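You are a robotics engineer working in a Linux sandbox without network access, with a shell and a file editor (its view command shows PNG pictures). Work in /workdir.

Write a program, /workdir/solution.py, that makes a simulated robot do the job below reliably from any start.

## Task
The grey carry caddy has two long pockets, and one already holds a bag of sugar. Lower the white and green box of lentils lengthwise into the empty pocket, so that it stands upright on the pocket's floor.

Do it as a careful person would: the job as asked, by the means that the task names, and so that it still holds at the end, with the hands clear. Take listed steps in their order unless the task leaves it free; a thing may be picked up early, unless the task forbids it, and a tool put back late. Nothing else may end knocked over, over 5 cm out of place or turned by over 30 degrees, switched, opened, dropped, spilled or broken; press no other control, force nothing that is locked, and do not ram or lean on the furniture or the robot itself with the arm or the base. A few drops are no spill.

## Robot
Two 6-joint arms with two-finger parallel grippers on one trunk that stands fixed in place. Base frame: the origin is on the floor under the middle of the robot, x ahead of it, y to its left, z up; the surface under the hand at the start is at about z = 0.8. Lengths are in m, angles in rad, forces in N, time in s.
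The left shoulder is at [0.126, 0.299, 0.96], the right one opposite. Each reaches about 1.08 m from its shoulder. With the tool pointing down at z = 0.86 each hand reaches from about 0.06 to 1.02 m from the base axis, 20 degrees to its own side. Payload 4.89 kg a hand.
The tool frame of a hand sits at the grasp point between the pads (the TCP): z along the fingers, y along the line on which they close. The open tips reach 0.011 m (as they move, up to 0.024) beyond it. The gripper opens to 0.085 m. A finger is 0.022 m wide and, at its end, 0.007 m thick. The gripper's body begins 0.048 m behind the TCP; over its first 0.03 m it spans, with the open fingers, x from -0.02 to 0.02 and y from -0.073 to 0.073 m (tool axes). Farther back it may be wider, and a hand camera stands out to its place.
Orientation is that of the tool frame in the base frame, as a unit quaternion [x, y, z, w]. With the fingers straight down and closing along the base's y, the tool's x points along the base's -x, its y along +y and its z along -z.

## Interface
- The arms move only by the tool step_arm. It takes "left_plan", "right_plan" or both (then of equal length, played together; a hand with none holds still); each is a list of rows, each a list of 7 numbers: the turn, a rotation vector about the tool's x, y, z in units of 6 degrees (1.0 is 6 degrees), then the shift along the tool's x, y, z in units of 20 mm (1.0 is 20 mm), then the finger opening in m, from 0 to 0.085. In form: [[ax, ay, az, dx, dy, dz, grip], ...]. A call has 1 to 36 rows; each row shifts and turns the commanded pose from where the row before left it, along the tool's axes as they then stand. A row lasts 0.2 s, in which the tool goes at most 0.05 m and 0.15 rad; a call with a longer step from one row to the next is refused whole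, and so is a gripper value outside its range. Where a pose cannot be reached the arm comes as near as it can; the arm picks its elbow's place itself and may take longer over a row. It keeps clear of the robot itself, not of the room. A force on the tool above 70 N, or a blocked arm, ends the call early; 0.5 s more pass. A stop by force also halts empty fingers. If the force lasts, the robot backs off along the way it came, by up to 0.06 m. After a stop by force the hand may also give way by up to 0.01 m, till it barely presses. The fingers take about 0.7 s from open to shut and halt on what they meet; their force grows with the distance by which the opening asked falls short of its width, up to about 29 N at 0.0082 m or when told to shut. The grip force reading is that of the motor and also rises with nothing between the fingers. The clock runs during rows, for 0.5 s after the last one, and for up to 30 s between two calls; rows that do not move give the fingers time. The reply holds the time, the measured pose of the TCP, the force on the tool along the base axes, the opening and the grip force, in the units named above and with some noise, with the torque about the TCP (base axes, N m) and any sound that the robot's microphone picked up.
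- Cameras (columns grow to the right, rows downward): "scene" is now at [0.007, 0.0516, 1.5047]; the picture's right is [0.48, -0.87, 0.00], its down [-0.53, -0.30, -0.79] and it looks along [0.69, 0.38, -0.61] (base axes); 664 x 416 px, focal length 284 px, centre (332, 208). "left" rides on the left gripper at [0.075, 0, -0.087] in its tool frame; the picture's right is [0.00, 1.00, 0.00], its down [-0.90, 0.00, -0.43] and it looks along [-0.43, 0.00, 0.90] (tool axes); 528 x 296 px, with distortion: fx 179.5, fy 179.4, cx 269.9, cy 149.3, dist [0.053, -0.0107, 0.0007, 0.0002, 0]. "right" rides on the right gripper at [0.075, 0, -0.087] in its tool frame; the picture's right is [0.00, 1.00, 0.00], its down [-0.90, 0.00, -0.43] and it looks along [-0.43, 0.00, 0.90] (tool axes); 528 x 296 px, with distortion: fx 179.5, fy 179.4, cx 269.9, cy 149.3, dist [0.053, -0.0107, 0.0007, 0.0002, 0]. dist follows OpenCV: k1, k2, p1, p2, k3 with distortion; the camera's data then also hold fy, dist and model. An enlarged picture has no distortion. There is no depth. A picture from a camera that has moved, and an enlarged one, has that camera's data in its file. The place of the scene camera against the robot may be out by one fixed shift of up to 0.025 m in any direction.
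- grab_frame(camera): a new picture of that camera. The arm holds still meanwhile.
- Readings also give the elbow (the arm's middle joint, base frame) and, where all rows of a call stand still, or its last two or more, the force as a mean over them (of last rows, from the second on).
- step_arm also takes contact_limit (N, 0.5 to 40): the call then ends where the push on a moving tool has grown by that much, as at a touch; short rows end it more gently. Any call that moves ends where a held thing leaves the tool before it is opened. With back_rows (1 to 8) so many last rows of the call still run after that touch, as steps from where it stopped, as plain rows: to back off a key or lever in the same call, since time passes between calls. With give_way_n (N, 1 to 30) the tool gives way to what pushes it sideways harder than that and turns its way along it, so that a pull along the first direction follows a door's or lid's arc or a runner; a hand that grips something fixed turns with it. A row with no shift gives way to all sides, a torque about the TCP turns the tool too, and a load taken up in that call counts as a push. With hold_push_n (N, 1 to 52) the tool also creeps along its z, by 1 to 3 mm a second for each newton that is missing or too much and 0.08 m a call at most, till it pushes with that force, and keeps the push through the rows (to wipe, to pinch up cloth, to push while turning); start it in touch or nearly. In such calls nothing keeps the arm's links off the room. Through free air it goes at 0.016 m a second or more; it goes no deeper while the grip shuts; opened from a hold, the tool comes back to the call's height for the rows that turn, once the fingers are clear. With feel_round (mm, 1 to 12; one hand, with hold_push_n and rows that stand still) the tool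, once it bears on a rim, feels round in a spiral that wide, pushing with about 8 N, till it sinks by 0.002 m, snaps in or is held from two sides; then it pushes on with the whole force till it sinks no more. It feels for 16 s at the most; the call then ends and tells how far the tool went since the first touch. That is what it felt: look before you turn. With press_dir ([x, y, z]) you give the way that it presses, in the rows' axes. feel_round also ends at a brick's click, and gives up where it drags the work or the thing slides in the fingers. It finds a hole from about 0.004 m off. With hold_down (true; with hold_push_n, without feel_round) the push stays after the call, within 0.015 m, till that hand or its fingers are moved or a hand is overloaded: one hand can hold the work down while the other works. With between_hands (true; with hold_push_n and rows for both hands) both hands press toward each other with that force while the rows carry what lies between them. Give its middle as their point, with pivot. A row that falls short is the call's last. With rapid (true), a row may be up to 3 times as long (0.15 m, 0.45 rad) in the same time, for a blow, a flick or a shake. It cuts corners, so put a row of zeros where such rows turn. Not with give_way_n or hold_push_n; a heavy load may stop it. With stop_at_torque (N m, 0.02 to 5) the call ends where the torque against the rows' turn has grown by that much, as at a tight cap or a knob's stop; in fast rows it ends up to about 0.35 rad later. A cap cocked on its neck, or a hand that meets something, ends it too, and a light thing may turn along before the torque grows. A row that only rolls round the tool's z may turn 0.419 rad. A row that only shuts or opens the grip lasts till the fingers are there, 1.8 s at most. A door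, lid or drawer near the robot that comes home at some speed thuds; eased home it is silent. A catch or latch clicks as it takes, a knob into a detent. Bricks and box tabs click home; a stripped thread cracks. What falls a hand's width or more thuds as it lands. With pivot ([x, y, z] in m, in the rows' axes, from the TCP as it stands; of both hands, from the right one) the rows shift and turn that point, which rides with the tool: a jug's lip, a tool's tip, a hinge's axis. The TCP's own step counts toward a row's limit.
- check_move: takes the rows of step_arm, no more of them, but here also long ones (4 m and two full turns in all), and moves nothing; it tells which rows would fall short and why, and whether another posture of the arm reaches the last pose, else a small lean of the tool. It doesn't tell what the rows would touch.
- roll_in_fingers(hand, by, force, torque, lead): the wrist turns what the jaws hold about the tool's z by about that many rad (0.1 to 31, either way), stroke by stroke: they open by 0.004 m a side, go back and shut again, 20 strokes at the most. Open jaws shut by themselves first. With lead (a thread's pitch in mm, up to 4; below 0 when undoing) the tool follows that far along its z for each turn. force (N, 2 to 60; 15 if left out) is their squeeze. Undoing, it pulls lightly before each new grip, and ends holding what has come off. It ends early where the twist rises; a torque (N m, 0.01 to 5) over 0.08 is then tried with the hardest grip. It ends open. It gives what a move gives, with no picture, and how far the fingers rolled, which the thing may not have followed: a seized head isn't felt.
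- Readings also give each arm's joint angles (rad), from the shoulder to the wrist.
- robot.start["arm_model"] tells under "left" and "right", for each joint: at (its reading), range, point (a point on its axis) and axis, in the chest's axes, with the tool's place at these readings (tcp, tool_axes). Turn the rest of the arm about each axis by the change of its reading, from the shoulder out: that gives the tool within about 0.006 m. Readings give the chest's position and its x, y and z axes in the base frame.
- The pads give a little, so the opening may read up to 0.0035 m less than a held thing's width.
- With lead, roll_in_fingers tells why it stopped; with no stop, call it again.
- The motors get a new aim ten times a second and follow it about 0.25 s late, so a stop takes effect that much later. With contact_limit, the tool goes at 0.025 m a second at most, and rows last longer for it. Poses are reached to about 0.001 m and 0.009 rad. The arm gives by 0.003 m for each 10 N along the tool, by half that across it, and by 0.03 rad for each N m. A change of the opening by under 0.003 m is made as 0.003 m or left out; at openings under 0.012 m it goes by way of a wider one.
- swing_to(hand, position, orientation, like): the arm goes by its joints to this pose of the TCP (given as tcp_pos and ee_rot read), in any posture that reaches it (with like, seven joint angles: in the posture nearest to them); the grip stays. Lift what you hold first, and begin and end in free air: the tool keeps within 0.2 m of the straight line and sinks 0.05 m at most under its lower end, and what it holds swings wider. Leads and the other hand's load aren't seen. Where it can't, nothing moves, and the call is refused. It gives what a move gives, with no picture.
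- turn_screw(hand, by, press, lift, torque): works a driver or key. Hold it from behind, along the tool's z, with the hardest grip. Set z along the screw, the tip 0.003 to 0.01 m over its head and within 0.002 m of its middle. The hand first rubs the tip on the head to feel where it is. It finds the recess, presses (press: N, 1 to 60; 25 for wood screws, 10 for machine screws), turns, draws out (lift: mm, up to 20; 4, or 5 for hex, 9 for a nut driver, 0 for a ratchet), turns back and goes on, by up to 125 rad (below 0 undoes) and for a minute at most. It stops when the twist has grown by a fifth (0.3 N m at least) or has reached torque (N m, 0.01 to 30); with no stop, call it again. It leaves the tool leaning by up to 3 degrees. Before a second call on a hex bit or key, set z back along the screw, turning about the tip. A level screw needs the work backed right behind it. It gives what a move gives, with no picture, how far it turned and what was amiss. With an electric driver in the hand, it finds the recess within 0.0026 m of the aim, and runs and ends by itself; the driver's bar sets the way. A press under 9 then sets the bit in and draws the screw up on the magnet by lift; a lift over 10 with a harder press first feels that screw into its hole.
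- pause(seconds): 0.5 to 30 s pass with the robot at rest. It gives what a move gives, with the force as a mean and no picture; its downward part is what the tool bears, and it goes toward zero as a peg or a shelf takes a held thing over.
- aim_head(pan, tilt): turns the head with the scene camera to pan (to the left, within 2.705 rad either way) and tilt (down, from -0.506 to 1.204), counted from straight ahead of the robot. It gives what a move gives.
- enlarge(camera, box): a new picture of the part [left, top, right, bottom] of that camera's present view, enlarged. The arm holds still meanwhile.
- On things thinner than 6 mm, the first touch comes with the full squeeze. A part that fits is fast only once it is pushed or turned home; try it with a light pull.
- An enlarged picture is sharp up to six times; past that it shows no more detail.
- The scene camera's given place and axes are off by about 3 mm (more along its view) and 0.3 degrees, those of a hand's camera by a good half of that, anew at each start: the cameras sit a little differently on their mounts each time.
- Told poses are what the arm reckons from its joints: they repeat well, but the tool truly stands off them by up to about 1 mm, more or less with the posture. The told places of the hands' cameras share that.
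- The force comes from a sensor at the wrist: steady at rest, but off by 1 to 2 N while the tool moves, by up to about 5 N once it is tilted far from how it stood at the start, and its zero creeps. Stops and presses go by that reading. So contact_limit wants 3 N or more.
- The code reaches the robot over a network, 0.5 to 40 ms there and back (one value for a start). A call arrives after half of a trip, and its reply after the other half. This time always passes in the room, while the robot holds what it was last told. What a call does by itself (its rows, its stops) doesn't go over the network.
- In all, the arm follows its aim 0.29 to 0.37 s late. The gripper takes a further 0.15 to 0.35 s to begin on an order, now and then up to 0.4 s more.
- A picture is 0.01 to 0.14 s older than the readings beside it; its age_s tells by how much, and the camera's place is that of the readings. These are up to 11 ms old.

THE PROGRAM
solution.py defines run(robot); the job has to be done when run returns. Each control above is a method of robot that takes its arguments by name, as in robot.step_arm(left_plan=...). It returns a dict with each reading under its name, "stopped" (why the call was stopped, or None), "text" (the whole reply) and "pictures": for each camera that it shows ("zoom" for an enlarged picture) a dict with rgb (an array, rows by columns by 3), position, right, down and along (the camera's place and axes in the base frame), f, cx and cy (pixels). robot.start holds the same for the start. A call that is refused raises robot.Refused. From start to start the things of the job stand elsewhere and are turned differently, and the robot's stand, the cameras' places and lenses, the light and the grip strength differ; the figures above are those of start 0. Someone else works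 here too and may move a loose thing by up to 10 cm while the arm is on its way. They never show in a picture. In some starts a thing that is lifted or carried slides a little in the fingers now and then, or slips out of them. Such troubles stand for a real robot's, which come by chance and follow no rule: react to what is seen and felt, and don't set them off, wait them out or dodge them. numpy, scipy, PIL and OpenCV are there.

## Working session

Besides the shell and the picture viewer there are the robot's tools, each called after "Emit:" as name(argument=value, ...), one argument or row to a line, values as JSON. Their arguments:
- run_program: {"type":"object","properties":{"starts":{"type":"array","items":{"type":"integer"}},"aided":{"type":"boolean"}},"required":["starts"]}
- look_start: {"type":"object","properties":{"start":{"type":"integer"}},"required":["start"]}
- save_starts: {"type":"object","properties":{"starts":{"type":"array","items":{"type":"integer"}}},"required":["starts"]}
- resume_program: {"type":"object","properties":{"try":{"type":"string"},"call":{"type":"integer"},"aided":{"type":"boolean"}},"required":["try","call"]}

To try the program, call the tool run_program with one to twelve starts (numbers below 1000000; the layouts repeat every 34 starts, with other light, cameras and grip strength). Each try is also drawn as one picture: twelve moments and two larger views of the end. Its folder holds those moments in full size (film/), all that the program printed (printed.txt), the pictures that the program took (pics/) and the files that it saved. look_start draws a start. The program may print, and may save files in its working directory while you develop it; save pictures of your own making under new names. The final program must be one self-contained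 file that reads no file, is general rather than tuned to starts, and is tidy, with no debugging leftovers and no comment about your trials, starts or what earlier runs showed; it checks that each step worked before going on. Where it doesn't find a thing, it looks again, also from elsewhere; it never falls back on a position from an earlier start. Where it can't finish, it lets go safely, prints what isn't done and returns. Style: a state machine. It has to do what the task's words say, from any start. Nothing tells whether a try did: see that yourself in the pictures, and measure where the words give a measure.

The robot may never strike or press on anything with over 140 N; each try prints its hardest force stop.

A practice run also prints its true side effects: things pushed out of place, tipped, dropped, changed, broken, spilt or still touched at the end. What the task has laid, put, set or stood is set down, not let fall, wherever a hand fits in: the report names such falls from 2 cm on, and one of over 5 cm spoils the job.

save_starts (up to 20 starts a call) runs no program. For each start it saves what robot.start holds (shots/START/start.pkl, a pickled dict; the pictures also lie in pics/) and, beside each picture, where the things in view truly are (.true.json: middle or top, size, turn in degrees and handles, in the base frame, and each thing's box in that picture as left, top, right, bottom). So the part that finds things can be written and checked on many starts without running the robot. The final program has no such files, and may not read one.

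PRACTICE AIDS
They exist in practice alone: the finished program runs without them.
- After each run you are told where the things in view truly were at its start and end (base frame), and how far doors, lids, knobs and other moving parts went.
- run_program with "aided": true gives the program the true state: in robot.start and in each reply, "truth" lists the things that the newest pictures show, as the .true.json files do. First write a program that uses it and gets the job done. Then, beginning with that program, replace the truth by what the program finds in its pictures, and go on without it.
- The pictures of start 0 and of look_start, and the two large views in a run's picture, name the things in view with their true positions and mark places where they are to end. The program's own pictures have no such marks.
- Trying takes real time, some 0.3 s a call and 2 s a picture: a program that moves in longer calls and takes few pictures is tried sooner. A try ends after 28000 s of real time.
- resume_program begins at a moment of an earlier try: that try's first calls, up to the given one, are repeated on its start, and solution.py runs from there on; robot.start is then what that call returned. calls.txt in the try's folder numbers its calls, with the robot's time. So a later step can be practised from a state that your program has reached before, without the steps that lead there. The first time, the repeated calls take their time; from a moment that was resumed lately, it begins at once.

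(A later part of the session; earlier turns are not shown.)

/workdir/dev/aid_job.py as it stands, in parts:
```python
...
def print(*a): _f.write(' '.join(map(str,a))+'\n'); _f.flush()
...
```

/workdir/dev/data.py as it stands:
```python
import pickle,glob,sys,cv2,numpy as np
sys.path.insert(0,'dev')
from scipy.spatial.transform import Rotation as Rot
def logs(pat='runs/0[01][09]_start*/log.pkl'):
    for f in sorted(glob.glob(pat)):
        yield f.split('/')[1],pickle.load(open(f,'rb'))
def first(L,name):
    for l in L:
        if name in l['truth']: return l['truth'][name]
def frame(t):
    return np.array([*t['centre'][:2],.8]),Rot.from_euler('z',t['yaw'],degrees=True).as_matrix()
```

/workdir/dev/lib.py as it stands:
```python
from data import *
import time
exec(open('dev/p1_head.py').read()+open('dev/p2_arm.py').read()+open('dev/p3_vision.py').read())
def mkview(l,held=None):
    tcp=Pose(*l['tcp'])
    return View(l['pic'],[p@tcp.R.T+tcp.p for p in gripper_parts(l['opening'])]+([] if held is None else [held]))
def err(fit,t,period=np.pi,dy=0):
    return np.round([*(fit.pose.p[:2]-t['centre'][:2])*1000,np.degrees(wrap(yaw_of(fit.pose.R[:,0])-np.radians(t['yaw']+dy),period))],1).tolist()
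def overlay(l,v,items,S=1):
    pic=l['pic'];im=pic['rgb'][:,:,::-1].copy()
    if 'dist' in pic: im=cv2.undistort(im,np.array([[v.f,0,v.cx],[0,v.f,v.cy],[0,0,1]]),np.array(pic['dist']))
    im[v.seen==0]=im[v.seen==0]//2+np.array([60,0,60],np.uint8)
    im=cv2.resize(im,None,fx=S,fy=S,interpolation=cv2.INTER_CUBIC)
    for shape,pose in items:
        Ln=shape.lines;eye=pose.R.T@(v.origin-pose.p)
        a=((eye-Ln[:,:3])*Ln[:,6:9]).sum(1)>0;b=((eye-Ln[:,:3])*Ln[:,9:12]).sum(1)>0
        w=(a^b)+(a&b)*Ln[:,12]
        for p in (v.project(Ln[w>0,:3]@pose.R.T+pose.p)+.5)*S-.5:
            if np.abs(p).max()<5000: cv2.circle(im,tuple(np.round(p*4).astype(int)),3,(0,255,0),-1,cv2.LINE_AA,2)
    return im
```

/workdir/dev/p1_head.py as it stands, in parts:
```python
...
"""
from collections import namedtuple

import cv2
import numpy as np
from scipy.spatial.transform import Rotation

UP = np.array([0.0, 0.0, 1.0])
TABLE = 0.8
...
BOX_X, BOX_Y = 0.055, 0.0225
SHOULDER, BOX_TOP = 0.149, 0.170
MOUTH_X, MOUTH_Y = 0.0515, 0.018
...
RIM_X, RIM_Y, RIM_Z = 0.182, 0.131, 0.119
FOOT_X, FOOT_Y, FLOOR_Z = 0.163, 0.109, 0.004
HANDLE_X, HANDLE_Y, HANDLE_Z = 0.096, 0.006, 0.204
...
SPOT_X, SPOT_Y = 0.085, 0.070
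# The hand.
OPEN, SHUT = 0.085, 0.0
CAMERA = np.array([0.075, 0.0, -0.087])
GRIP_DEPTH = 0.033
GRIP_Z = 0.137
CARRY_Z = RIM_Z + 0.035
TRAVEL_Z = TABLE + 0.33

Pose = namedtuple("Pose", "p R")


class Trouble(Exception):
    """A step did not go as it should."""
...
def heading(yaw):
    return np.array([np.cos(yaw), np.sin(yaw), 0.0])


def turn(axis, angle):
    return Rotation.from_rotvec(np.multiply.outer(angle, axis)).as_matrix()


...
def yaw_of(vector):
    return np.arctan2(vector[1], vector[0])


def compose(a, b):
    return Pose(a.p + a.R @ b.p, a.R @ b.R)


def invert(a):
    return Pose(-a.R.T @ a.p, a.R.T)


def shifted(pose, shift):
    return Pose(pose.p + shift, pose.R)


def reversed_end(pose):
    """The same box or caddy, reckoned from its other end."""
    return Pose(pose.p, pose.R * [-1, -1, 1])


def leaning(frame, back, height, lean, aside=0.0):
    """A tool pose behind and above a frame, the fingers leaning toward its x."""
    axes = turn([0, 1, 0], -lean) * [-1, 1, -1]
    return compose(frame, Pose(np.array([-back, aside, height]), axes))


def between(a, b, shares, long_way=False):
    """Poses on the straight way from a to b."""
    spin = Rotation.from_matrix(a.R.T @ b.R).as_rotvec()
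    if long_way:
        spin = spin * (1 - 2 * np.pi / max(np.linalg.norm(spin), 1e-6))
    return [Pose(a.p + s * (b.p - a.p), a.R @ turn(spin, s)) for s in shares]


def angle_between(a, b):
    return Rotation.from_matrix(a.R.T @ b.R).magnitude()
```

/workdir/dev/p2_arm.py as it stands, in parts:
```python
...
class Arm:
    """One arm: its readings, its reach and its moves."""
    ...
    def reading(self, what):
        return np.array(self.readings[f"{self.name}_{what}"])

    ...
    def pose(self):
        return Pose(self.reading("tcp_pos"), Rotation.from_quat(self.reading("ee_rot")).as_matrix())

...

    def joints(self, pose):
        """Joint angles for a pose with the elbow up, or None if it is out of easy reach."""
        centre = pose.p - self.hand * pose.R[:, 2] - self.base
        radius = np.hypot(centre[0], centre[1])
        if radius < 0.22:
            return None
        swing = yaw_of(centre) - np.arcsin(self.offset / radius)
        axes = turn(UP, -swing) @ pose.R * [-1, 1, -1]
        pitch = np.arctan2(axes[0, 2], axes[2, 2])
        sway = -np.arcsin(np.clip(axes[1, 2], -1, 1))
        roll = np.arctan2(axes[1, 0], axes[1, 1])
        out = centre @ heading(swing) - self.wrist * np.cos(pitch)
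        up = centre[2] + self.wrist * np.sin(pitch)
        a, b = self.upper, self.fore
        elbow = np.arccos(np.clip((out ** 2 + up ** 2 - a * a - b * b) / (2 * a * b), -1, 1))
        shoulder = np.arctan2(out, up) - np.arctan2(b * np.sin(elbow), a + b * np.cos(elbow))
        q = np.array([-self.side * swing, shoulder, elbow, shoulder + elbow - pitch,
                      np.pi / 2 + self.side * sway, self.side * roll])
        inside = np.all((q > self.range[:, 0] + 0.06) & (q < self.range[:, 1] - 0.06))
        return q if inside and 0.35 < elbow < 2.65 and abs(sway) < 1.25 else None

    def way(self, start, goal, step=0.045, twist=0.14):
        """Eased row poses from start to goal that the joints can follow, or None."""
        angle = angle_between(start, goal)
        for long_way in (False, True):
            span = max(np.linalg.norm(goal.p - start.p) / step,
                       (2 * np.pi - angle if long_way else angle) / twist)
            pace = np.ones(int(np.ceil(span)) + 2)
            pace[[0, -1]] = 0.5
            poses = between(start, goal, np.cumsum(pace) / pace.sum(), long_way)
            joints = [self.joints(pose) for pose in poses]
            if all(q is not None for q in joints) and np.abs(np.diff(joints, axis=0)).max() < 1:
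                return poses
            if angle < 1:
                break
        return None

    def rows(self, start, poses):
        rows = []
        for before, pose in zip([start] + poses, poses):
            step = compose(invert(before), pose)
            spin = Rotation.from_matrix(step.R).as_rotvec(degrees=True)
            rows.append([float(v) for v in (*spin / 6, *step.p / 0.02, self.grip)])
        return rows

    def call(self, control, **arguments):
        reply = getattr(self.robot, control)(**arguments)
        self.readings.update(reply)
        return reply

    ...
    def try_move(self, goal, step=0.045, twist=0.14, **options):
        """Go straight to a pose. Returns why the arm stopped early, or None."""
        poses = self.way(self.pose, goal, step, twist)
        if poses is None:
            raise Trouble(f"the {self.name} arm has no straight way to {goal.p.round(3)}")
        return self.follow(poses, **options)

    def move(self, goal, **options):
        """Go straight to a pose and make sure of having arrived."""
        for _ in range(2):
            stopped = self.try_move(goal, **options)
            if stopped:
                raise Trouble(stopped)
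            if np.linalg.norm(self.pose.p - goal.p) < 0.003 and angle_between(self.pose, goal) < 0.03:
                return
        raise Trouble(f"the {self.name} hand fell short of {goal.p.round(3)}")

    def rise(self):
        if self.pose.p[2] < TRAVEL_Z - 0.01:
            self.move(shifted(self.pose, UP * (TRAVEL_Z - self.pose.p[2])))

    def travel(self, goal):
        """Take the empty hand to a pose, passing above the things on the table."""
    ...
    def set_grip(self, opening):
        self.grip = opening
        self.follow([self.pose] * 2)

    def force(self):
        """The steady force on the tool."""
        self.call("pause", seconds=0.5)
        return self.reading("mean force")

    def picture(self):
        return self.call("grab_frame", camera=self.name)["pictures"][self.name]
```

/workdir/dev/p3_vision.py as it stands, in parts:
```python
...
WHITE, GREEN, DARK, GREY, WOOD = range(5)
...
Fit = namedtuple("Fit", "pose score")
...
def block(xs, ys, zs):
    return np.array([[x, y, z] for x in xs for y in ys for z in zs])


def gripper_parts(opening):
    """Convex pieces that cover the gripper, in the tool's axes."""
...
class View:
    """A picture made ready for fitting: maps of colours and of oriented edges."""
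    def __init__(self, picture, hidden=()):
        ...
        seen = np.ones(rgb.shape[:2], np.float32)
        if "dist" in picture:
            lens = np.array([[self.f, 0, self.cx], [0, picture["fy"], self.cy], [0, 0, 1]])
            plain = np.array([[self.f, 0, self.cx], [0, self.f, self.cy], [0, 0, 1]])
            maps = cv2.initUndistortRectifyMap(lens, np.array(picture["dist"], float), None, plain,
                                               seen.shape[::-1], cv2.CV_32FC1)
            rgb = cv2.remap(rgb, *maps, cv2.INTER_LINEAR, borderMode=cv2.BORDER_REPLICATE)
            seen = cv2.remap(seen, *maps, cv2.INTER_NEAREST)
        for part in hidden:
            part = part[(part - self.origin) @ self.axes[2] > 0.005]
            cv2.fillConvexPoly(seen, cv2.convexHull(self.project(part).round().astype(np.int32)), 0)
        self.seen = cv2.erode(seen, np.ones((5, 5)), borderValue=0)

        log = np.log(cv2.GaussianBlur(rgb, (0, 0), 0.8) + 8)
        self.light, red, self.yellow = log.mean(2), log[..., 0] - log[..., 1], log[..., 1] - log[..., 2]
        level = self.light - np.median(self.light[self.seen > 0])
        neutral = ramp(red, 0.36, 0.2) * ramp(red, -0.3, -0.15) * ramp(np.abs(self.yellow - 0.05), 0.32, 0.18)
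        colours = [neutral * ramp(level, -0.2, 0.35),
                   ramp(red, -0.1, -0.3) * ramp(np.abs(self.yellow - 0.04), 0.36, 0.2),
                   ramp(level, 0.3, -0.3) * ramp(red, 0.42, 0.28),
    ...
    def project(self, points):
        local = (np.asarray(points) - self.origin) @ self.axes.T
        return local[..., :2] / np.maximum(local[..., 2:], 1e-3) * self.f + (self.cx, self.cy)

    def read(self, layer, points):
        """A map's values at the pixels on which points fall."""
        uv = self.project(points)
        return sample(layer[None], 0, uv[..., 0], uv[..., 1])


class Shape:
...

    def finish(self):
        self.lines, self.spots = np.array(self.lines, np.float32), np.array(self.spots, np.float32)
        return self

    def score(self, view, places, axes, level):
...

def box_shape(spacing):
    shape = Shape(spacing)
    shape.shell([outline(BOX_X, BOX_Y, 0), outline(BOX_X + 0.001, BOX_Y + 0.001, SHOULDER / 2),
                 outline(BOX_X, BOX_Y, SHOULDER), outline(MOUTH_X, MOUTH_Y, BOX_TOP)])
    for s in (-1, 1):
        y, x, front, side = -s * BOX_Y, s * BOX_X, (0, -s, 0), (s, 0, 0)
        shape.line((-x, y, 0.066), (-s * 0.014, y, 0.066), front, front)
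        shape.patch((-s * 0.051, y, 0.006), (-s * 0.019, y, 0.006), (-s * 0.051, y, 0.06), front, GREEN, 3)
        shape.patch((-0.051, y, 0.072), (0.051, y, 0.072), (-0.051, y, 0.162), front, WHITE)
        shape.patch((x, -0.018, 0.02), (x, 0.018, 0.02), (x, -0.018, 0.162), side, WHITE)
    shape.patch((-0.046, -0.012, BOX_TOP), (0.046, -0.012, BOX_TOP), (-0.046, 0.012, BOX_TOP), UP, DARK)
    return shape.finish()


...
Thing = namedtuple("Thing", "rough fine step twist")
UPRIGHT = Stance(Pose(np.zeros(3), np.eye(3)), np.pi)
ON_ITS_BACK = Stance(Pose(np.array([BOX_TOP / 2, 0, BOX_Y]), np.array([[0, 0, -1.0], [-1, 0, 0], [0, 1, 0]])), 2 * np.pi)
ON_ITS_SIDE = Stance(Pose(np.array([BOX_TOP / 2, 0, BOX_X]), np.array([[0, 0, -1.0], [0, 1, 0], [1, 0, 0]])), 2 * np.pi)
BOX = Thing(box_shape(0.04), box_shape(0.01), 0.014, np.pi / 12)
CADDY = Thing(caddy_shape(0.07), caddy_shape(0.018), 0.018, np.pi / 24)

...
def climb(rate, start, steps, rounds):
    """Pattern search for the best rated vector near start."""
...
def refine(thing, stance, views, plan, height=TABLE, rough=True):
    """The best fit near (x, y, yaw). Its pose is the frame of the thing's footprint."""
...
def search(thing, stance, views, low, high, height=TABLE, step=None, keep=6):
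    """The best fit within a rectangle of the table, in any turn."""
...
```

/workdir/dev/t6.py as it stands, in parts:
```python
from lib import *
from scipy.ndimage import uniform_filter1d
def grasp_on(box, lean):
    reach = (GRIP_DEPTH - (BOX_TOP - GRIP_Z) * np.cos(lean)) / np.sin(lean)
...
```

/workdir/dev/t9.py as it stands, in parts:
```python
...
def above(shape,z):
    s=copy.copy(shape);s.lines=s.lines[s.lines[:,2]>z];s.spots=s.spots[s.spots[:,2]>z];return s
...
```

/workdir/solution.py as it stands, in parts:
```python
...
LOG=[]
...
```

```bash
cd /workdir && python - <<'E'
s=open('dev/p1_head.py').read()
s=s.replace("""GRIP_DEPTH = 0.033
GRIP_Z = 0.137
CARRY_Z = RIM_Z + 0.035
TRAVEL_Z = TABLE + 0.33
""","""GRIP_DEPTH, GRIP_Z = 0.030, 0.139
TRAVEL_Z = TABLE + 0.33
""")
s=s.replace("""def shifted(pose, shift):
    return Pose(pose.p + shift, pose.R)
""","""def placed(pose, points):
    return np.asarray(points) @ pose.R.T + pose.p


def shifted(pose, shift):
    return Pose(pose.p + shift, pose.R)


def moved(pose, x=0.0, y=0.0, z=0.0, yaw=0.0):
    \"\"\"A pose shifted and turned in its own axes.\"\"\"
    return compose(pose, Pose(np.array([x, y, z]), turn(UP, yaw)))
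""")
s=s.replace("""def angle_between(a, b):""","""def distance(a, b):
    return np.linalg.norm(a.p - b.p)


def angle_between(a, b):""")
s=s.replace("""Pose = namedtuple("Pose", "p R")
""","""Pose = namedtuple("Pose", "p R")
TABLE_FRAME = Pose(UP * TABLE, np.eye(3))
""")
open('dev/p1_head.py','w').write(s)

s=open('dev/p2_arm.py').read()
s=s.replace('''    def joints(self, pose):
        """Joint angles for a pose with the elbow up, or None if it is out of easy reach."""''','''    def joints(self, pose, spare=0.0):
        """Joint angles for a pose with the elbow up, or None if it is not reached with that angle to spare."""''')
s=s.replace("if radius < 0.22:","if radius < 0.19 + 0.3 * spare:")
s=s.replace("""        inside = np.all((q > self.range[:, 0] + 0.06) & (q < self.range[:, 1] - 0.06))
        return q if inside and 0.35 < elbow < 2.65 and abs(sway) < 1.25 else None

    def way(self, start, goal, step=0.045, twist=0.14):""","""        room = min((q - self.range[:, 0]).min() - 0.02, (self.range[:, 1] - q).min() - 0.02,
                   (elbow - 0.2) / 2, 2.75 - elbow, 1.35 - abs(sway))
        return q if room > spare else None

    def way(self, start, goal, step=0.045, twist=0.14, spare=0.0):""")
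s=s.replace("joints = [self.joints(pose) for pose in poses]","joints = [self.joints(pose, spare) for pose in poses]")
s=s.replace('''    def rows(self, start, poses):''','''    def can_follow(self, route, spare=0.1):
        return (all(self.joints(pose, spare) is not None for pose in route)
                and all(self.way(a, b, spare=spare) for a, b in zip(route, route[1:])))

    def rows(self, start, poses):''')
s=s.replace("np.linalg.norm(goal.p - start.p) / step","distance(start, goal) / step").replace("np.linalg.norm(self.pose.p - goal.p) < 0.003","distance(self.pose, goal) < 0.003")
s=s.replace('''        if self.pose.p[2] < TRAVEL_Z - 0.01:
            self.move(shifted(self.pose, UP * (TRAVEL_Z - self.pose.p[2])))
''','''        """Go up to the travelling height, as steeply as the arm's reach allows."""
        lack = TRAVEL_Z - self.pose.p[2]
        if lack > 0.01:
            outward = heading(yaw_of(self.pose.p - self.base))
            goals = [shifted(self.pose, UP * lack + outward * out) for out in (0, -0.04, 0.04, -0.1, 0.1)]
            self.move(next((goal for goal in goals if self.way(self.pose, goal)), goals[0]))
''')
s=s.replace('''    def force(self):
        """The steady force on the tool."""
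        self.call("pause", seconds=0.5)
        return self.reading("mean force")

    def picture(self):
        return self.call("grab_frame", camera=self.name)["pictures"][self.name]
''','''    def view(self):
        picture = self.call("grab_frame", camera=self.name)["pictures"][self.name]
        return View(picture, [placed(self.pose, part) for part in gripper_parts(self.opening)])
''')
open('dev/p2_arm.py','w').write(s)

s=open('dev/p3_vision.py').read()
s=s.replace('''        for part in hidden:
            part = part[(part - self.origin) @ self.axes[2] > 0.005]
            cv2.fillConvexPoly(seen, cv2.convexHull(self.project(part).round().astype(np.int32)), 0)
''','''        for part in hidden:
            cv2.fillConvexPoly(seen, self.hull(part), 0)
''')
s=s.replace('''    def read(self, layer, points):''','''    def hull(self, points):
        ahead = points[(points - self.origin) @ self.axes[2] > 0.005]
        return cv2.convexHull(self.project(ahead).round().astype(np.int32))

    def cover(self, points):
        """Let what lies behind a held thing agree mildly with any fit."""
        behind = cv2.fillConvexPoly(np.zeros(self.seen.shape, np.uint8), self.hull(points), 1) > 0
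        self.colours[:, behind] = 0.5
        for edges in self.edges:
            edges[:, behind] = 0.1

    def read(self, layer, points):''')
s=s.replace('''    def finish(self):
        self.lines, self.spots = np.array(self.lines, np.float32), np.array(self.spots, np.float32)
        return self
''','''    def finish(self, above=-1.0):
        self.lines, self.spots = (np.array([row for row in rows if row[2] > above], np.float32)
                                  for rows in (self.lines, self.spots))
        return self
''')
s=s.replace("def box_shape(spacing):","def box_shape(spacing, above=-1.0):").replace('''UP, DARK)
    return shape.finish()''','''UP, DARK)
    return shape.finish(above)''')
s=s.replace('''CADDY = Thing(''','''BOX_OVER_RIM = Thing(box_shape(0.025, RIM_Z), box_shape(0.01, RIM_Z), 0.01, np.pi / 12)
CADDY = Thing(''')
s+='''

def search_near(thing, stance, views, pose, reach=0.12, height=TABLE):
    """The best fit near a pose, reckoned from the same end as that pose."""
    fit = search(thing, stance, views, pose.p - reach, pose.p + reach, height, 0.6 * thing.step)
    if stance.period < 2 * np.pi and fit.pose.R[:, 0] @ pose.R[:, 0] < 0:
        return Fit(reversed_end(fit.pose), fit.score)
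    return fit


def still_at(stance, view, footprint):
    """Whether a view shows the box in its place rather than anywhere else nearby."""
    there = refine(BOX, stance, [view], [*footprint.p[:2], yaw_of(footprint.R[:, 0])], rough=False)
    best = search_near(BOX, stance, [view], footprint)
    return distance(there.pose, footprint) < 0.012 and there.score > max(0.1, best.score - 0.08)


def empty_side(view, caddy):
    """The direction from the handle to the empty pocket: the bag is yellower than the caddy."""
    inside = block(np.linspace(-0.12, 0.12, 25), np.linspace(0.035, 0.09, 8), [RIM_Z / 2])
    left, right = (np.median(view.read(view.yellow, placed(caddy, inside * [1, s, 1]))) for s in (1, -1))
    return np.sign(right - left) * caddy.R[:, 1] if abs(right - left) > 0.03 else None


class Label:
    """The print on the held box's narrow side, which shows how the box has slid in the fingers.

    A slide is (along the box, up, pitch about the grasp point); a hold is the tool's pose on the box.
    """
    COLUMNS = 9
    POINTS = block([-BOX_X], np.linspace(-0.016, 0.016, COLUMNS), np.arange(0.004, 0.146, 0.0015))
    BLURS = (2.5, 0.8)

    def __init__(self, view, tool, hold):
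        self.hold = hold
        self.first = {blur: self.marks(view, tool, np.zeros((1, 3)), blur) for blur in self.BLURS}

    def poses(self, slides):
        spin = turn([0, 1, 0], slides[:, 2])
        return self.hold.p + slides[:, [0, 0, 1]] * [1, 0, 1] - spin @ self.hold.p, spin

    def marks(self, view, tool, slides, blur):
        """The print's light and dark bands for each slide, and where they are seen."""
        places, spin = self.poses(slides)
        points = placed(compose(tool, invert(self.hold)), self.POINTS @ spin.transpose(0, 2, 1) + places[:, None])
        points = points.reshape(len(slides), self.COLUMNS, -1, 3)
        light = view.read(cv2.GaussianBlur(view.light, (0, 0), blur), points)
        seen = uniform_filter1d(view.read(view.seen, points), 7) > 0.99
        return ((light - uniform_filter1d(light, 7)) * seen).reshape(len(slides), -1), seen.reshape(len(slides), -1)

    def agreement(self, view, tool, blur, slides):
        (now, seen), (then, was_seen) = self.marks(view, tool, slides, blur), self.first[blur]
        sizes = np.linalg.norm(now * was_seen, axis=1) * np.linalg.norm(then * seen, axis=1)
        return now @ then[0] / (sizes + 1e-6) * np.sqrt((seen & was_seen).sum(1) / max(was_seen.sum(), 1))

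    def follow(self, view, tool):
        """The present hold, or None if the print is not recognised."""
        rough, fine = (partial(self.agreement, view, tool, blur) for blur in self.BLURS)
        steps = np.array([0.004, 0.002, 0.04])
        slides = block(np.arange(-3, 6), np.arange(-15, 4), np.arange(-5, 6)) * steps
        slide, score = max((climb(fine, climb(rough, start, steps / 2, 2)[0], steps / 4, 2)
                            for start in slides[np.argsort(-rough(slides))[:3]]), key=lambda found: found[1])
        places, spin = self.poses(slide[None])
        return compose(invert(Pose(places[0], spin[0])), self.hold) if score > 0.6 else None

'''
open('dev/p3_vision.py','w').write(s)
s=open('dev/p1_head.py').read()
s=s.replace("from collections import namedtuple\n","from collections import namedtuple\nfrom functools import partial\n").replace("from scipy.spatial","from scipy.ndimage import uniform_filter1d\nfrom scipy.spatial")
open('dev/p1_head.py','w').write(s)
E
cat > dev/t11.py <<'E'
from lib import *
np.set_printoptions(precision=2,suppress=True,linewidth=200)
for n,L in logs():
    tc=first(L,'carry caddy');tb=None
    for l in L:
        tb=l['truth'].get('lentils box',tb);tag=l['tag']
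        if tag=='standoff':
            cad=Pose(*frame(tc))
            R=turn(UP,np.radians(tb['yaw']));held=block((-.06,.06),(-.027,.027),(-.088,.088))@R.T+tb['centre']
            v=mkview(l);v.cover(held)
            f=search_near(CADDY,UPRIGHT,[v],cad)
            g=search(CADDY,UPRIGHT,[v],cad.p+cad.R[:,1]*-.15-.06,cad.p+cad.R[:,1]*-.15+.06);h=search(CADDY,UPRIGHT,[v],cad.p+cad.R[:,1]*.15-.06,cad.p+cad.R[:,1]*.15+.06)
            print(n,'so',err(f,tc),round(f.score,2),round(g.score,2),round(h.score,2))
        if tag=='pre':
            b=Pose(*frame(tb));v=mkview(l)
            print(n,'pre',still_at(UPRIGHT,v,b),[int(still_at(UPRIGHT,v,moved(b,x,y))) for x,y in((.02,0),(-.02,0),(.04,0),(-.04,0),(.08,0),(-.08,0),(0,.02),(0,.06))])
E
python dev/t11.py
```

```text
009_start0 pre True [0, 0, 0, 0, 0, 0, 0, 0]
009_start0 so [4.0, 1.0, -0.2] 0.33 0.27 0.26
009_start2 pre True [0, 1, 0, 0, 0, 0, 0, 0]
009_start2 so [-4.1, 0.1, -0.5] 0.35 0.29 0.26
010_start1 pre True [0, 0, 0, 0, 0, 0, 0, 0]
010_start1 so [0.6, -6.1, -0.1] 0.34 0.27 0.26
010_start10 pre True [0, 0, 0, 0, 0, 0, 0, 0]
010_start10 so [0.8, -8.0, -0.2] 0.35 0.28 0.24
010_start12 pre True [1, 0, 0, 0, 0, 0, 0, 0]
010_start12 so [0.4, -1.2, -0.7] 0.36 0.36 0.25
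010_start22 pre True [0, 0, 0, 0, 0, 0, 0, 0]
010_start22 so [2.9, -1.0, -0.1] 0.34 0.27 0.25
010_start25 pre True [0, 0, 0, 0, 0, 0, 0, 0]
010_start25 so [0.4, -6.8, -0.9] 0.34 0.28 0.25
010_start30 pre True [0, 0, 0, 0, 0, 0, 0, 0]
010_start30 so [-0.3, -1.4, -0.8] 0.35 0.28 0.26
010_start4 pre True [0, 0, 0, 0, 0, 0, 0, 0]
010_start5 pre True [1, 0, 0, 0, 0, 0, 0, 0]
010_start7 pre True [0, 0, 0, 0, 0, 0, 0, 0]
010_start7 so [-0.7, 2.2, 0.1] 0.36 0.29 0.26
```

```bash
cd /workdir && cat > dev/p4_plan.py <<'E'

# ---------------------------------------------------------------- planning

LEANS = np.radians([50, 55, 45, 40, 30, 60])
CARRY_Z = RIM_Z + 0.04
WAIT_X = 0.27

# box: its pose, with x the way the hand leans. hold: the tool's pose on it. look: where the
# hand views it from. rest: where it may be set on the table. caddy: with x pointing away
# from the hand, or None if the box is only to be stood up or turned for a better grasp.
Plan = namedtuple("Plan", "arm box hold look rest caddy")


def corner_hold(lean):
    """The tool on an upper corner of the box, as deep as the knuckles allow."""
    inward = (GRIP_DEPTH - (BOX_TOP - GRIP_Z) * np.cos(lean)) / np.sin(lean)
    return leaning(Pose(np.zeros(3), np.eye(3)), MOUTH_X - inward, GRIP_Z, lean)


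def spot_in(caddy, empty):
    return moved(caddy, -SPOT_X, np.sign(caddy.R[:, 1] @ empty) * SPOT_Y, FLOOR_Z)


def way_in(caddy, empty):
    """The box's poses: waiting in front of the handle, in front of the pocket, over it and in it."""
    spot = spot_in(caddy, empty)
    over = shifted(spot, UP * (CARRY_Z - FLOOR_Z))
    return [moved(caddy, -WAIT_X, 0, CARRY_Z), moved(over, SPOT_X - WAIT_X + 0.03), over, spot]


def caddy_look(caddy):
    return leaning(caddy, 0.29, 0.42, 0.58)


def from_caddy(caddy, points):
    """The distances of points from the caddy's body and from its handle."""
    local = np.abs(placed(invert(caddy), points))
    return [np.linalg.norm(np.maximum(local - size, 0), axis=-1)
            for size in ((RIM_X, RIM_Y, RIM_Z), (0.14, HANDLE_Y, HANDLE_Z))]


def clears_caddy(caddy, tool):
    centres = [CAMERA, (0, 0.045, 0), (0, -0.045, 0), (0, 0.04, -0.06), (0, -0.04, -0.06), (0, 0, -0.16)]
    radii = (0.045, 0.025, 0.025, 0.045, 0.045, 0.07)
    return np.all(np.minimum(*from_caddy(caddy, placed(tool, centres))) > radii)


def carrying_height(caddy, box):
    """High enough for the rim, and for the handle too if the way to the caddy passes it."""
    way = [pose.p for pose in between(box, moved(caddy, -WAIT_X), np.linspace(0, 1, 20))]
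    return CARRY_Z if from_caddy(caddy, way)[1].min() > 0.07 else HANDLE_Z + 0.04


def look_before(arm, footprint, grasp, caddy):
    """A pose from which the hand sees the box and can go on to a grasp, or None."""
    ready = moved(grasp, z=-0.1)
    if not (clears_caddy(caddy, grasp) and clears_caddy(caddy, ready) and arm.can_follow([ready, grasp])):
        return None
    facing = Pose(footprint.p, turn(UP, yaw_of(-grasp.R[:, 0])))
    looks = [leaning(facing, back, 0.34, lean) for back, lean in ((0.073, 0.3), (0.0, 0.0), (0.16, 0.6), (-0.04, 0.0))]
    return next((look for look in looks if arm.can_follow([look, ready])), None)


def plans_to_place(arms, footprint, caddy, empty):
    """Every way to take the standing box straight to the pocket, each with its cost."""
    for arm, end, lean in product(arms, (caddy, reversed_end(caddy)), LEANS):
        hold = corner_hold(lean)
        route = [compose(pose, hold) for pose in way_in(end, empty)]
        if not arm.can_follow(route):
            continue
        for box in (footprint, reversed_end(footprint)):
            grasp = compose(box, hold)
            look = look_before(arm, footprint, grasp, caddy)
            lifted = shifted(grasp, UP * carrying_height(end, box))
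            if look and arm.can_follow([grasp, lifted, route[0]]):
                cost = len(arm.way(lifted, route[0], spare=0.1)) / 10 + 4 * abs(lean - LEANS[0])
                yield cost, Plan(arm, box, hold, look, box, end)


def plans_to_turn(arms, footprint, stance, caddy, empty):
    """Ways to stand the box in its place, turned so that it can then go to the pocket."""
    standing = stance is UPRIGHT
    ends = [footprint, reversed_end(footprint)] if standing else [reversed_end_of(footprint, stance)]
    for yaw in (0, 0.6, -0.6, 1.2, -1.2)[standing:]:
        turned = moved(footprint, yaw=yaw)
        if not all(any(plans_to_place(arms, moved(turned, yaw=off), caddy, empty)) for off in (-0.1, 0.1)):
            continue
        for arm, box, lean in product(arms, ends, LEANS):
            hold = corner_hold(lean)
            rest = Pose(footprint.p, turn(UP, yaw + yaw_of(box.R[:, 1]) - np.pi / 2))
            grasp, down = compose(box, hold), compose(rest, hold)
            look = look_before(arm, footprint, grasp, caddy)
            route = [grasp, at_height(grasp, down.p[2] + 0.05), shifted(down, UP * 0.05), down, moved(down, z=-0.08)]
            if look and clears_caddy(caddy, down) and arm.can_follow(route):
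                yield abs(yaw) + 2 * abs(lean - 0.7), Plan(arm, box, hold, look, rest, None)

E
sed -i 's/\[reversed_end_of(footprint, stance)\]/[compose(footprint, stance.rest)]/' dev/p4_plan.py
python - <<'E'
s=open('/workdir/dev/p3_vision.py').read()
s=s.replace("np.array([[0, 0, -1.0], [0, 1, 0], [1, 0, 0]])), 2 * np.pi)","np.array([[0, 0, -1.0], [0, -1, 0], [-1, 0, 0]])), 2 * np.pi)")
open('/workdir/dev/p3_vision.py','w').write(s)
s=open('/workdir/dev/p1_head.py').read()
s=s.replace("from functools import partial\n","from functools import partial\nfrom itertools import product\n")
s=s.replace('''def moved(pose''','''def at_height(pose, z):
    return shifted(pose, UP * (z - pose.p[2]))


def moved(pose''')
open('/workdir/dev/p1_head.py','w').write(s)
E
cat > dev/t12.py <<'E'
from lib import *
exec(open('dev/p4_plan.py').read())
r=pickle.load(open('shots/0/start.pkl','rb'));arms=[Arm(None,n,r) for n in('left','right')]
print(np.linalg.det(ON_ITS_SIDE.rest.R),np.linalg.det(ON_ITS_BACK.rest.R),arms[0].range,arms[0].hand)
Ly=pickle.load(open('dev/layouts.pkl','rb'))
def show(p): return f"{p.arm.name} lean {np.degrees(np.arccos(-p.hold.R[2,2])):.0f} yaw {np.degrees(yaw_of(p.box.R[:,1]))-90:.0f}"
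for s,(b,c,T) in Ly.items():
    c=c or dict(centre=[.91,.15],yaw=-135)
    box=Pose(*frame(b));cad=Pose(*frame(c));empty=cad.R[:,1]*np.sign(cad.R[0,1]);t=time.time()
    P=sorted(plans_to_place(arms,box,cad,empty),key=lambda x:x[0])
    if P: print(s,len(P),round(P[0][0],2),show(P[0][1]),round(time.time()-t,1))
    else:
        P=sorted(plans_to_turn(arms,box,UPRIGHT,cad,empty),key=lambda x:x[0]);print(s,'TURN',len(P),P and show(P[0][1]),round(time.time()-t,1))
E
python dev/t12.py
```

```text
1.0 1.0 [[-2.96706  2.96706]
 [-1.65806  1.95477]
 [ 0.03491  2.86234]
 [-1.15192  4.76475]
 [-2.96706  2.96706]
 [-3.05433  3.05433]] 0.24201817
0 7 0.5 left lean 50 yaw -261 0.0
1 6 0.7 right lean 50 yaw 36 0.0
2 5 0.8 right lean 50 yaw -268 0.0
3 7 2.3 right lean 30 yaw 42 0.0
4 5 0.7 right lean 50 yaw 16 0.0
5 12 1.0 right lean 50 yaw -258 0.0
6 5 0.6 right lean 50 yaw 65 0.0
7 14 1.3 right lean 50 yaw -41 0.0
8 18 1.3 left lean 50 yaw -42 0.1
9 14 0.9 right lean 50 yaw -269 0.0
10 6 2.5 right lean 50 yaw -132 0.0
11 18 1.2 right lean 50 yaw -237 0.1
12 11 0.8 left lean 50 yaw -1 0.0
13 12 0.7 left lean 50 yaw 6 0.0
14 2 1.8 left lean 60 yaw -25 0.0
15 1 3.3 left lean 30 yaw -44 0.0
16 13 1.3 right lean 50 yaw -38 0.0
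17 7 0.7 right lean 50 yaw 12 0.0
18 1 4.0 right lean 30 yaw -143 0.0
19 13 1.3 right lean 50 yaw -234 0.0
20 4 0.8 right lean 50 yaw 14 0.0
21 6 0.9 right lean 50 yaw 7 0.0
22 6 0.7 right lean 50 yaw 7 0.0
23 18 1.4 left lean 50 yaw -46 0.1
24 6 0.5 right lean 50 yaw 22 0.0
25 12 1.1 left lean 50 yaw 47 0.1
26 10 1.0 right lean 50 yaw -15 0.0
27 16 0.6 right lean 50 yaw 69 0.1
28 4 1.1 left lean 50 yaw -204 0.0
29 5 0.5 right lean 50 yaw 47 0.0
30 5 1.1 left lean 50 yaw -202 0.0
31 16 0.9 left lean 50 yaw 43 0.1
32 13 2.4 right lean 30 yaw 52 0.1
33 7 0.7 right lean 50 yaw 15 0.0
```

```bash
cd /workdir && cat > dev/p5_job.py <<'E'

# ----------------------------------------------------------------- the job

# Where the hands survey the table from: ahead, aside and their lean.
LOOKOUTS = ((0.47, 0.33, 0.15), (0.58, 0.22, 0.2), (0.38, 0.45, 0.0), (0.66, 0.36, 0.0))
MOST_SETBACKS, MOST_STEPS = 10, 150


class Job:
    """The state machine. Each state does one step, checks it and returns the next state."""

    def __init__(self, robot):
        readings = dict(robot.start)
        self.arms = [Arm(robot, name, readings) for name in ("left", "right")]
        self.caddy = self.empty = self.footprint = self.stance = None
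        self.plan = self.hold = self.label = None
        self.surveys = self.setbacks = 0
        self.confirmed = False
        self.blocked = []

    @property
    def arm(self):
        return self.plan.arm

    @property
    def holding(self):
        return self.plan is not None and self.arm.grip == SHUT and self.arm.opening > 0.02

    # Looking and planning.

    def survey(self):
        """Find caddy and box from above; every new survey looks from elsewhere."""
        ahead, aside, lean = LOOKOUTS[self.surveys % len(LOOKOUTS)]
        self.surveys += 1
        for arm in sorted(self.arms, key=lambda arm: arm.side * arm.pose.p[1]):
            arm.travel(leaning(TABLE_FRAME, -ahead, 0.55, lean, arm.side * aside))
        views = [arm.view() for arm in self.arms]
        caddy = search(CADDY, UPRIGHT, views, (0.3, -0.9), (1.2, 1.0))
        if caddy.score < 0.36:
            raise Trouble("the caddy is not seen")
        self.caddy = caddy.pose
        box, self.stance = max(((search(BOX, stance, views, (0.22, -0.8), (1.05, 0.9)), stance)
                                for stance in (UPRIGHT, ON_ITS_BACK, ON_ITS_SIDE)), key=lambda found: found[0].score)
        if box.score < 0.42 or from_caddy(self.caddy, box.pose.p)[0] == 0:
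            return self.verify if self.plan else self.recover(Trouble("the box is not seen"))
        self.footprint = box.pose
        return self.inspect if self.empty is None else self.choose

    def inspect(self):
        """Tell the empty pocket from the one with the sugar."""
        self.empty = empty_side(self.look_into_caddy(), self.caddy)
        if self.empty is None:
            raise Trouble("the pockets cannot be told apart")
        return self.choose

    def choose(self):
        """Pick arm and grasp: straight to the pocket if that can be done, else stand or turn the box first."""
        scene = (self.caddy, self.empty)
        plans = []
        if self.stance is UPRIGHT:
            plans = list(plans_to_place(self.arms, self.footprint, *scene))
        if self.stance is ON_ITS_BACK:
            raise Trouble("lying")
        else:
            plans = plans or list(plans_to_turn(self.arms, self.footprint, self.stance, *scene))
        if not plans:
            raise Trouble("no arm can take the box to the pocket")
        self.plan = min(plans, key=lambda rated: rated[0] + 3 * self.times_blocked(rated[1]))[1]
        self.confirmed = False
        return self.aim

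    def aim(self):
        """Measure the box from close above."""
        self.make_room(self.arm)
        self.arm.travel(self.plan.look)
        fit = search_near(BOX, self.stance, [self.arm.view()], self.footprint)
        if fit.score < 0.3:
            raise Trouble("the box is no longer where it was")
        before, self.footprint = self.footprint, fit.pose
        if distance(before, fit.pose) > 0.015 or angle_between(before, fit.pose) > 0.12:
            return self.choose
        change = compose(fit.pose, invert(before))
        self.plan = self.plan._replace(box=compose(change, self.plan.box), rest=compose(change, self.plan.rest))
        return self.approach

    # Taking the box.

    def approach(self):
        """Bring the open fingers round the box, after a last look that it is still there."""
        grasp = compose(self.plan.box, self.plan.hold)
        self.arm.move(moved(grasp, z=-0.1))
        if not self.confirmed and not still_at(self.stance, self.arm.view(), self.footprint):
            self.confirmed = True
            return self.aim
        if self.arm.try_move(grasp, step=0.02, contact_limit=6):
            self.blocked.append(grasp)
            self.arm.move(moved(grasp, z=-0.1))
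            raise Trouble("the hand met something on its way to the box")
        return self.grasp

    def grasp(self):
        """Close on the box. A reading that is too wide means the knuckles have its corner."""
        for _ in range(3):
            self.hold = compose(invert(self.plan.box), self.arm.pose)
            self.arm.set_grip(SHUT)
            if abs(self.arm.opening - HELD_WIDTH) < 0.002:
                self.label = Label(self.arm.view(), self.arm.pose, self.hold)
                return self.lift
            too_wide = self.arm.opening > HELD_WIDTH
            self.arm.set_grip(OPEN)
            if not too_wide:
                break
            self.arm.move(moved(self.arm.pose, z=-0.005))
        self.arm.move(moved(self.arm.pose, z=-0.09))
        raise Trouble("the fingers did not close on the box's faces")

    def lift(self):
        if self.plan.caddy is None:
            self.arm.move(at_height(self.arm.pose, compose(self.plan.rest, self.hold).p[2] + 0.05), step=0.02)
            self.check_hold(self.arm.view())
            return self.set_down
        self.arm.move(shifted(self.arm.pose, UP * carrying_height(self.plan.caddy, self.plan.box)), step=0.02)
        self.check_hold(self.arm.view())
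        return self.carry

    # Putting it into the pocket.

    def carry(self):
        """Take the box to the caddy's end and measure the caddy anew from there."""
        caddy = self.plan.caddy
        waiting = compose(way_in(caddy, self.empty)[0], self.hold)
        self.arm.move(at_height(waiting, max(waiting.p[2], self.arm.pose.p[2])), step=0.03, twist=0.1)
        view = self.arm.view()
        self.check_hold(view)
        view.cover(placed(compose(self.arm.pose, invert(self.hold)), block((-0.06, 0.06), (-0.027, 0.027), (0, 0.175))))
        fit = search_near(CADDY, UPRIGHT, [view], caddy)
        if fit.score < 0.3:
            raise Trouble("the caddy is no longer where it was")
        self.caddy, self.plan = fit.pose, self.plan._replace(caddy=fit.pose)
        return self.carry if distance(caddy, fit.pose) > 0.015 else self.lower

    def lower(self):
        """Bring the box over the pocket and lower it until it bears on the floor."""
        _, before, over, spot = way_in(self.plan.caddy, self.empty)
        if not self.arm.can_follow([compose(pose, self.hold) for pose in (before, over, spot)], spare=0.01):
            raise Trouble("the pocket is out of reach with this grasp")
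        for pose in (before, over):
            self.arm.move(compose(pose, self.hold), step=0.02)
        self.check_hold(self.arm.view())
        if self.touch_down(spot) < 0.008:
            self.let_go()
            return self.verify
        self.note("the box met something above the pocket's floor")
        self.leave_caddy()
        return self.carry

    def verify(self):
        """Look whether the box stands lengthwise in the pocket, with its top at the right height."""
        view = self.look_into_caddy()
        pocket = moved(self.caddy, y=np.sign(self.caddy.R[:, 1] @ self.empty) * SPOT_Y)
        fit = search_near(BOX_OVER_RIM, UPRIGHT, [view], pocket, height=TABLE + FLOOR_Z)
        along, across, _ = placed(invert(pocket), fit.pose.p)
        if fit.score < 0.26 or abs(along) > 0.115 or abs(across) > 0.04 or angle_between(fit.pose, pocket) > 0.5:
            raise Trouble("the box is not seen standing in the pocket")
        print("The box of lentils stands in the pocket.")
        return None

    # Detours.

    def set_down(self):
        """Stand the held box on the table and let go, to take it anew."""
        self.leave_caddy()
        down = compose(self.plan.rest, self.hold)
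        self.arm.move(at_height(down, max(self.arm.pose.p[2], down.p[2])), step=0.02, twist=0.1)
        self.touch_down(self.plan.rest)
        self.let_go()
        self.footprint, self.stance = self.plan.rest, UPRIGHT
        return self.choose

    def recover(self, trouble):
        self.note(trouble)
        if self.holding:
            return self.set_down
        return self.clear_hands

    def clear_hands(self):
        for arm in self.arms:
            arm.rise()
            if arm.grip != OPEN:
                arm.set_grip(OPEN)
        return self.survey

    # Parts of several states.

    def note(self, trouble):
        self.setbacks += 1
        print(f"Setback: {trouble}.")

    def times_blocked(self, plan):
        grasp = compose(plan.box, plan.hold)
        return sum(distance(grasp, other) < 0.03 and angle_between(grasp, other) < 0.2 for other in self.blocked)

    def make_room(self, working):
        for arm in self.arms:
            aside = leaning(moved(TABLE_FRAME, 0.24, arm.side * 0.66, yaw=arm.side * 0.8), 0, 0.55, 0.1)
            if arm is not working and distance(arm.pose, aside) > 0.02:
                arm.travel(aside)

    def look_into_caddy(self):
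        """View the caddy from one end, with the hand that best reaches its pockets, and measure it."""
        def reach(option):
            arm, end = option
            return sum(arm.joints(compose(spot_in(end, side * end.R[:, 1]), corner_hold(lean)), 0.1) is not None
                       for side in (-1, 1) for lean in LEANS) + 20 * (self.plan is not None and arm is self.arm)

        for _ in range(3):
            options = [(arm, end) for arm in self.arms for end in (self.caddy, reversed_end(self.caddy))
                       if arm.joints(caddy_look(end), 0.05) is not None]
            if not options:
                raise Trouble("no hand can look into the caddy")
            arm, end = max(options, key=reach)
            self.make_room(arm)
            arm.travel(caddy_look(end))
            view = arm.view()
            fit = search_near(CADDY, UPRIGHT, [view], end)
            if fit.score < 0.36:
                break
            self.caddy = fit.pose
            if distance(fit.pose, end) < 0.03:
                return view
        raise Trouble("the caddy is no longer where it was")

    def check_hold(self, view):
        """Allow for a little sliding in the fingers; refuse to go on after more."""
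        hold = self.label.follow(view, self.arm.pose) if self.arm.opening > HELD_WIDTH - 0.002 else None
        if hold is None:
            raise Trouble("the box has slid out of its grasp")
        self.hold = hold
        if distance(hold, self.label.hold) > 0.014 or angle_between(hold, self.label.hold) > 0.14:
            raise Trouble("the box has slid too far in the fingers")

    def touch_down(self, place):
        """Lower the box onto a place until it bears. Returns how much higher than expected that was."""
        down = compose(place, self.hold)
        self.arm.move(at_height(down, self.arm.pose.p[2]), step=0.02)
        height = np.inf
        while self.arm.try_move(shifted(down, -UP * 0.012), step=0.02, contact_limit=4):
            if not self.holding:
                raise Trouble("the box slipped from the fingers")
            before, height = height, self.arm.pose.p[2] - down.p[2]
            if height < 0.004 or before - height < 0.003:
                return height
        return self.arm.pose.p[2] - down.p[2]

    def let_go(self):
        self.arm.set_grip(HELD_WIDTH + 0.013)
        self.arm.move(moved(self.arm.pose, z=-0.08), step=0.02)
        self.arm.set_grip(OPEN)

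    def leave_caddy(self):
        """Take the held box out from the caddy, high enough even if it hangs by its flaps."""
        box = compose(self.arm.pose, invert(self.hold))
        if self.plan.caddy is not None and from_caddy(self.caddy, at_height(box, TABLE).p)[0] < 0.03:
            for pose in (box, way_in(self.plan.caddy, self.empty)[1]):
                self.arm.move(compose(at_height(pose, TABLE + CARRY_Z + 0.055), self.hold), step=0.02)

    def give_up(self, refused):
        """Put down what is held, and clear the hands."""
        print("Not done: the box of lentils is not standing in the caddy's empty pocket.")
        for state in (self.set_down, self.clear_hands)[not self.holding:]:
            try:
                if state == self.set_down or not self.holding:
                    state()
            except (Trouble, refused) as trouble:
                print(f"Could not clear up: {trouble}.")


def run(robot):
    job = Job(robot)
    state = job.survey
    for _ in range(MOST_STEPS):
        try:
            state = state()
        except (Trouble, robot.Refused) as trouble:
            state = job.recover(trouble)
        if state is None:
            return
        if job.setbacks > MOST_SETBACKS:
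            break
    job.give_up(robot.Refused)
E
sed -i 's/^OPEN, SHUT = 0.085, 0.0/OPEN, SHUT, HELD_WIDTH = 0.085, 0.0, 0.0473/' dev/p1_head.py
cat > dev/tail.py <<'E'

# ---- dev logging
import pickle, builtins, traceback, time
_f=open('notes.txt','w'); LOG=[]; _J=[None]; _tag=['']
def _n(*a): _f.write(' '.join(map(str,a))+'\n'); _f.flush()
def print(*a):
    _n('PRINT',*a); builtins.print(str(a[0])[:90])
def _p(p): return p and f"({p.p[0]:.4f},{p.p[1]:.4f},{p.p[2]:.4f},{np.degrees(yaw_of(p.R[:,1]))-90:.1f})"
def _wrapstate(name):
    f=getattr(Job,name)
    def g(self,*a):
        _J[0]=self;_tag[0]=name;r=self.arms[0].readings
        _n('>>',name,r['clock'],self.plan and f"{self.arm.name} op {self.arm.opening}")
        out=f(self,*a)
        if name=='choose': _n('   plan',self.arm.name,'lean',round(np.degrees(np.arccos(-self.plan.hold.R[2,2]))),_p(self.plan.box),'rest',_p(self.plan.rest),'caddy',_p(self.plan.caddy))
        return out
    setattr(Job,name,g)
for _s in 'survey inspect choose aim approach grasp lift carry lower verify set_down clear_hands give_up leave_caddy let_go tip_up'.split():
    if hasattr(Job,_s): _wrapstate(_s)
_search=search
def search(thing,stance,*a,**k):
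    f=_search(thing,stance,*a,**k)
    _n('   fit','caddy' if thing is CADDY else 'box' if thing is BOX else 'top','U' if stance is UPRIGHT else 'B' if stance is ON_ITS_BACK else 'S',_p(f.pose),round(f.score,2));return f
_follow=Label.follow
def _fo(self,view,tool):
    h=_follow(self,view,tool);_n('   slide',h and ((h.p-self.hold.p)*1000).round(1),h and round(np.degrees(angle_between(h,self.hold)),1));return h
Label.follow=_fo
_td=Job.touch_down
def _t(self,p):
    h=_td(self,p);_n('   touch',round(h*1000,1));return h
Job.touch_down=_t
_call=Arm.call
def _c(self,control,**k):
    r=_call(self,control,**k)
    if r.get('stopped'): _n('   stopped',r['stopped'][:150])
    if control=='grab_frame':
        LOG.append(dict(tag=_tag[0],cam=self.name,pic=dict(r['pictures'][self.name]),truth={t['name']:t for t in r.get('truth',[])},tcp=tuple(self.pose),opening=self.opening))
        for t in r.get('truth',[]):
            if t['name']=='lentils box': _n('   truth',t['centre'],t['yaw'],t['tilt'])
    return r
Arm.call=_c
_run=run
def run(robot):
    try: _run(robot)
    except Exception: _n(traceback.format_exc()); raise
    finally: pickle.dump(LOG,open('log.pkl','wb'))
E
cat > dev/mk.sh <<'E'
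cd /workdir; cat dev/p1_head.py dev/p2_arm.py dev/p3_vision.py dev/p4_plan.py dev/p5_job.py $@ > solution.py; python -m py_compile solution.py && wc -l solution.py
E
sh dev/mk.sh dev/tail.py
```

```text
1039 solution.py
```

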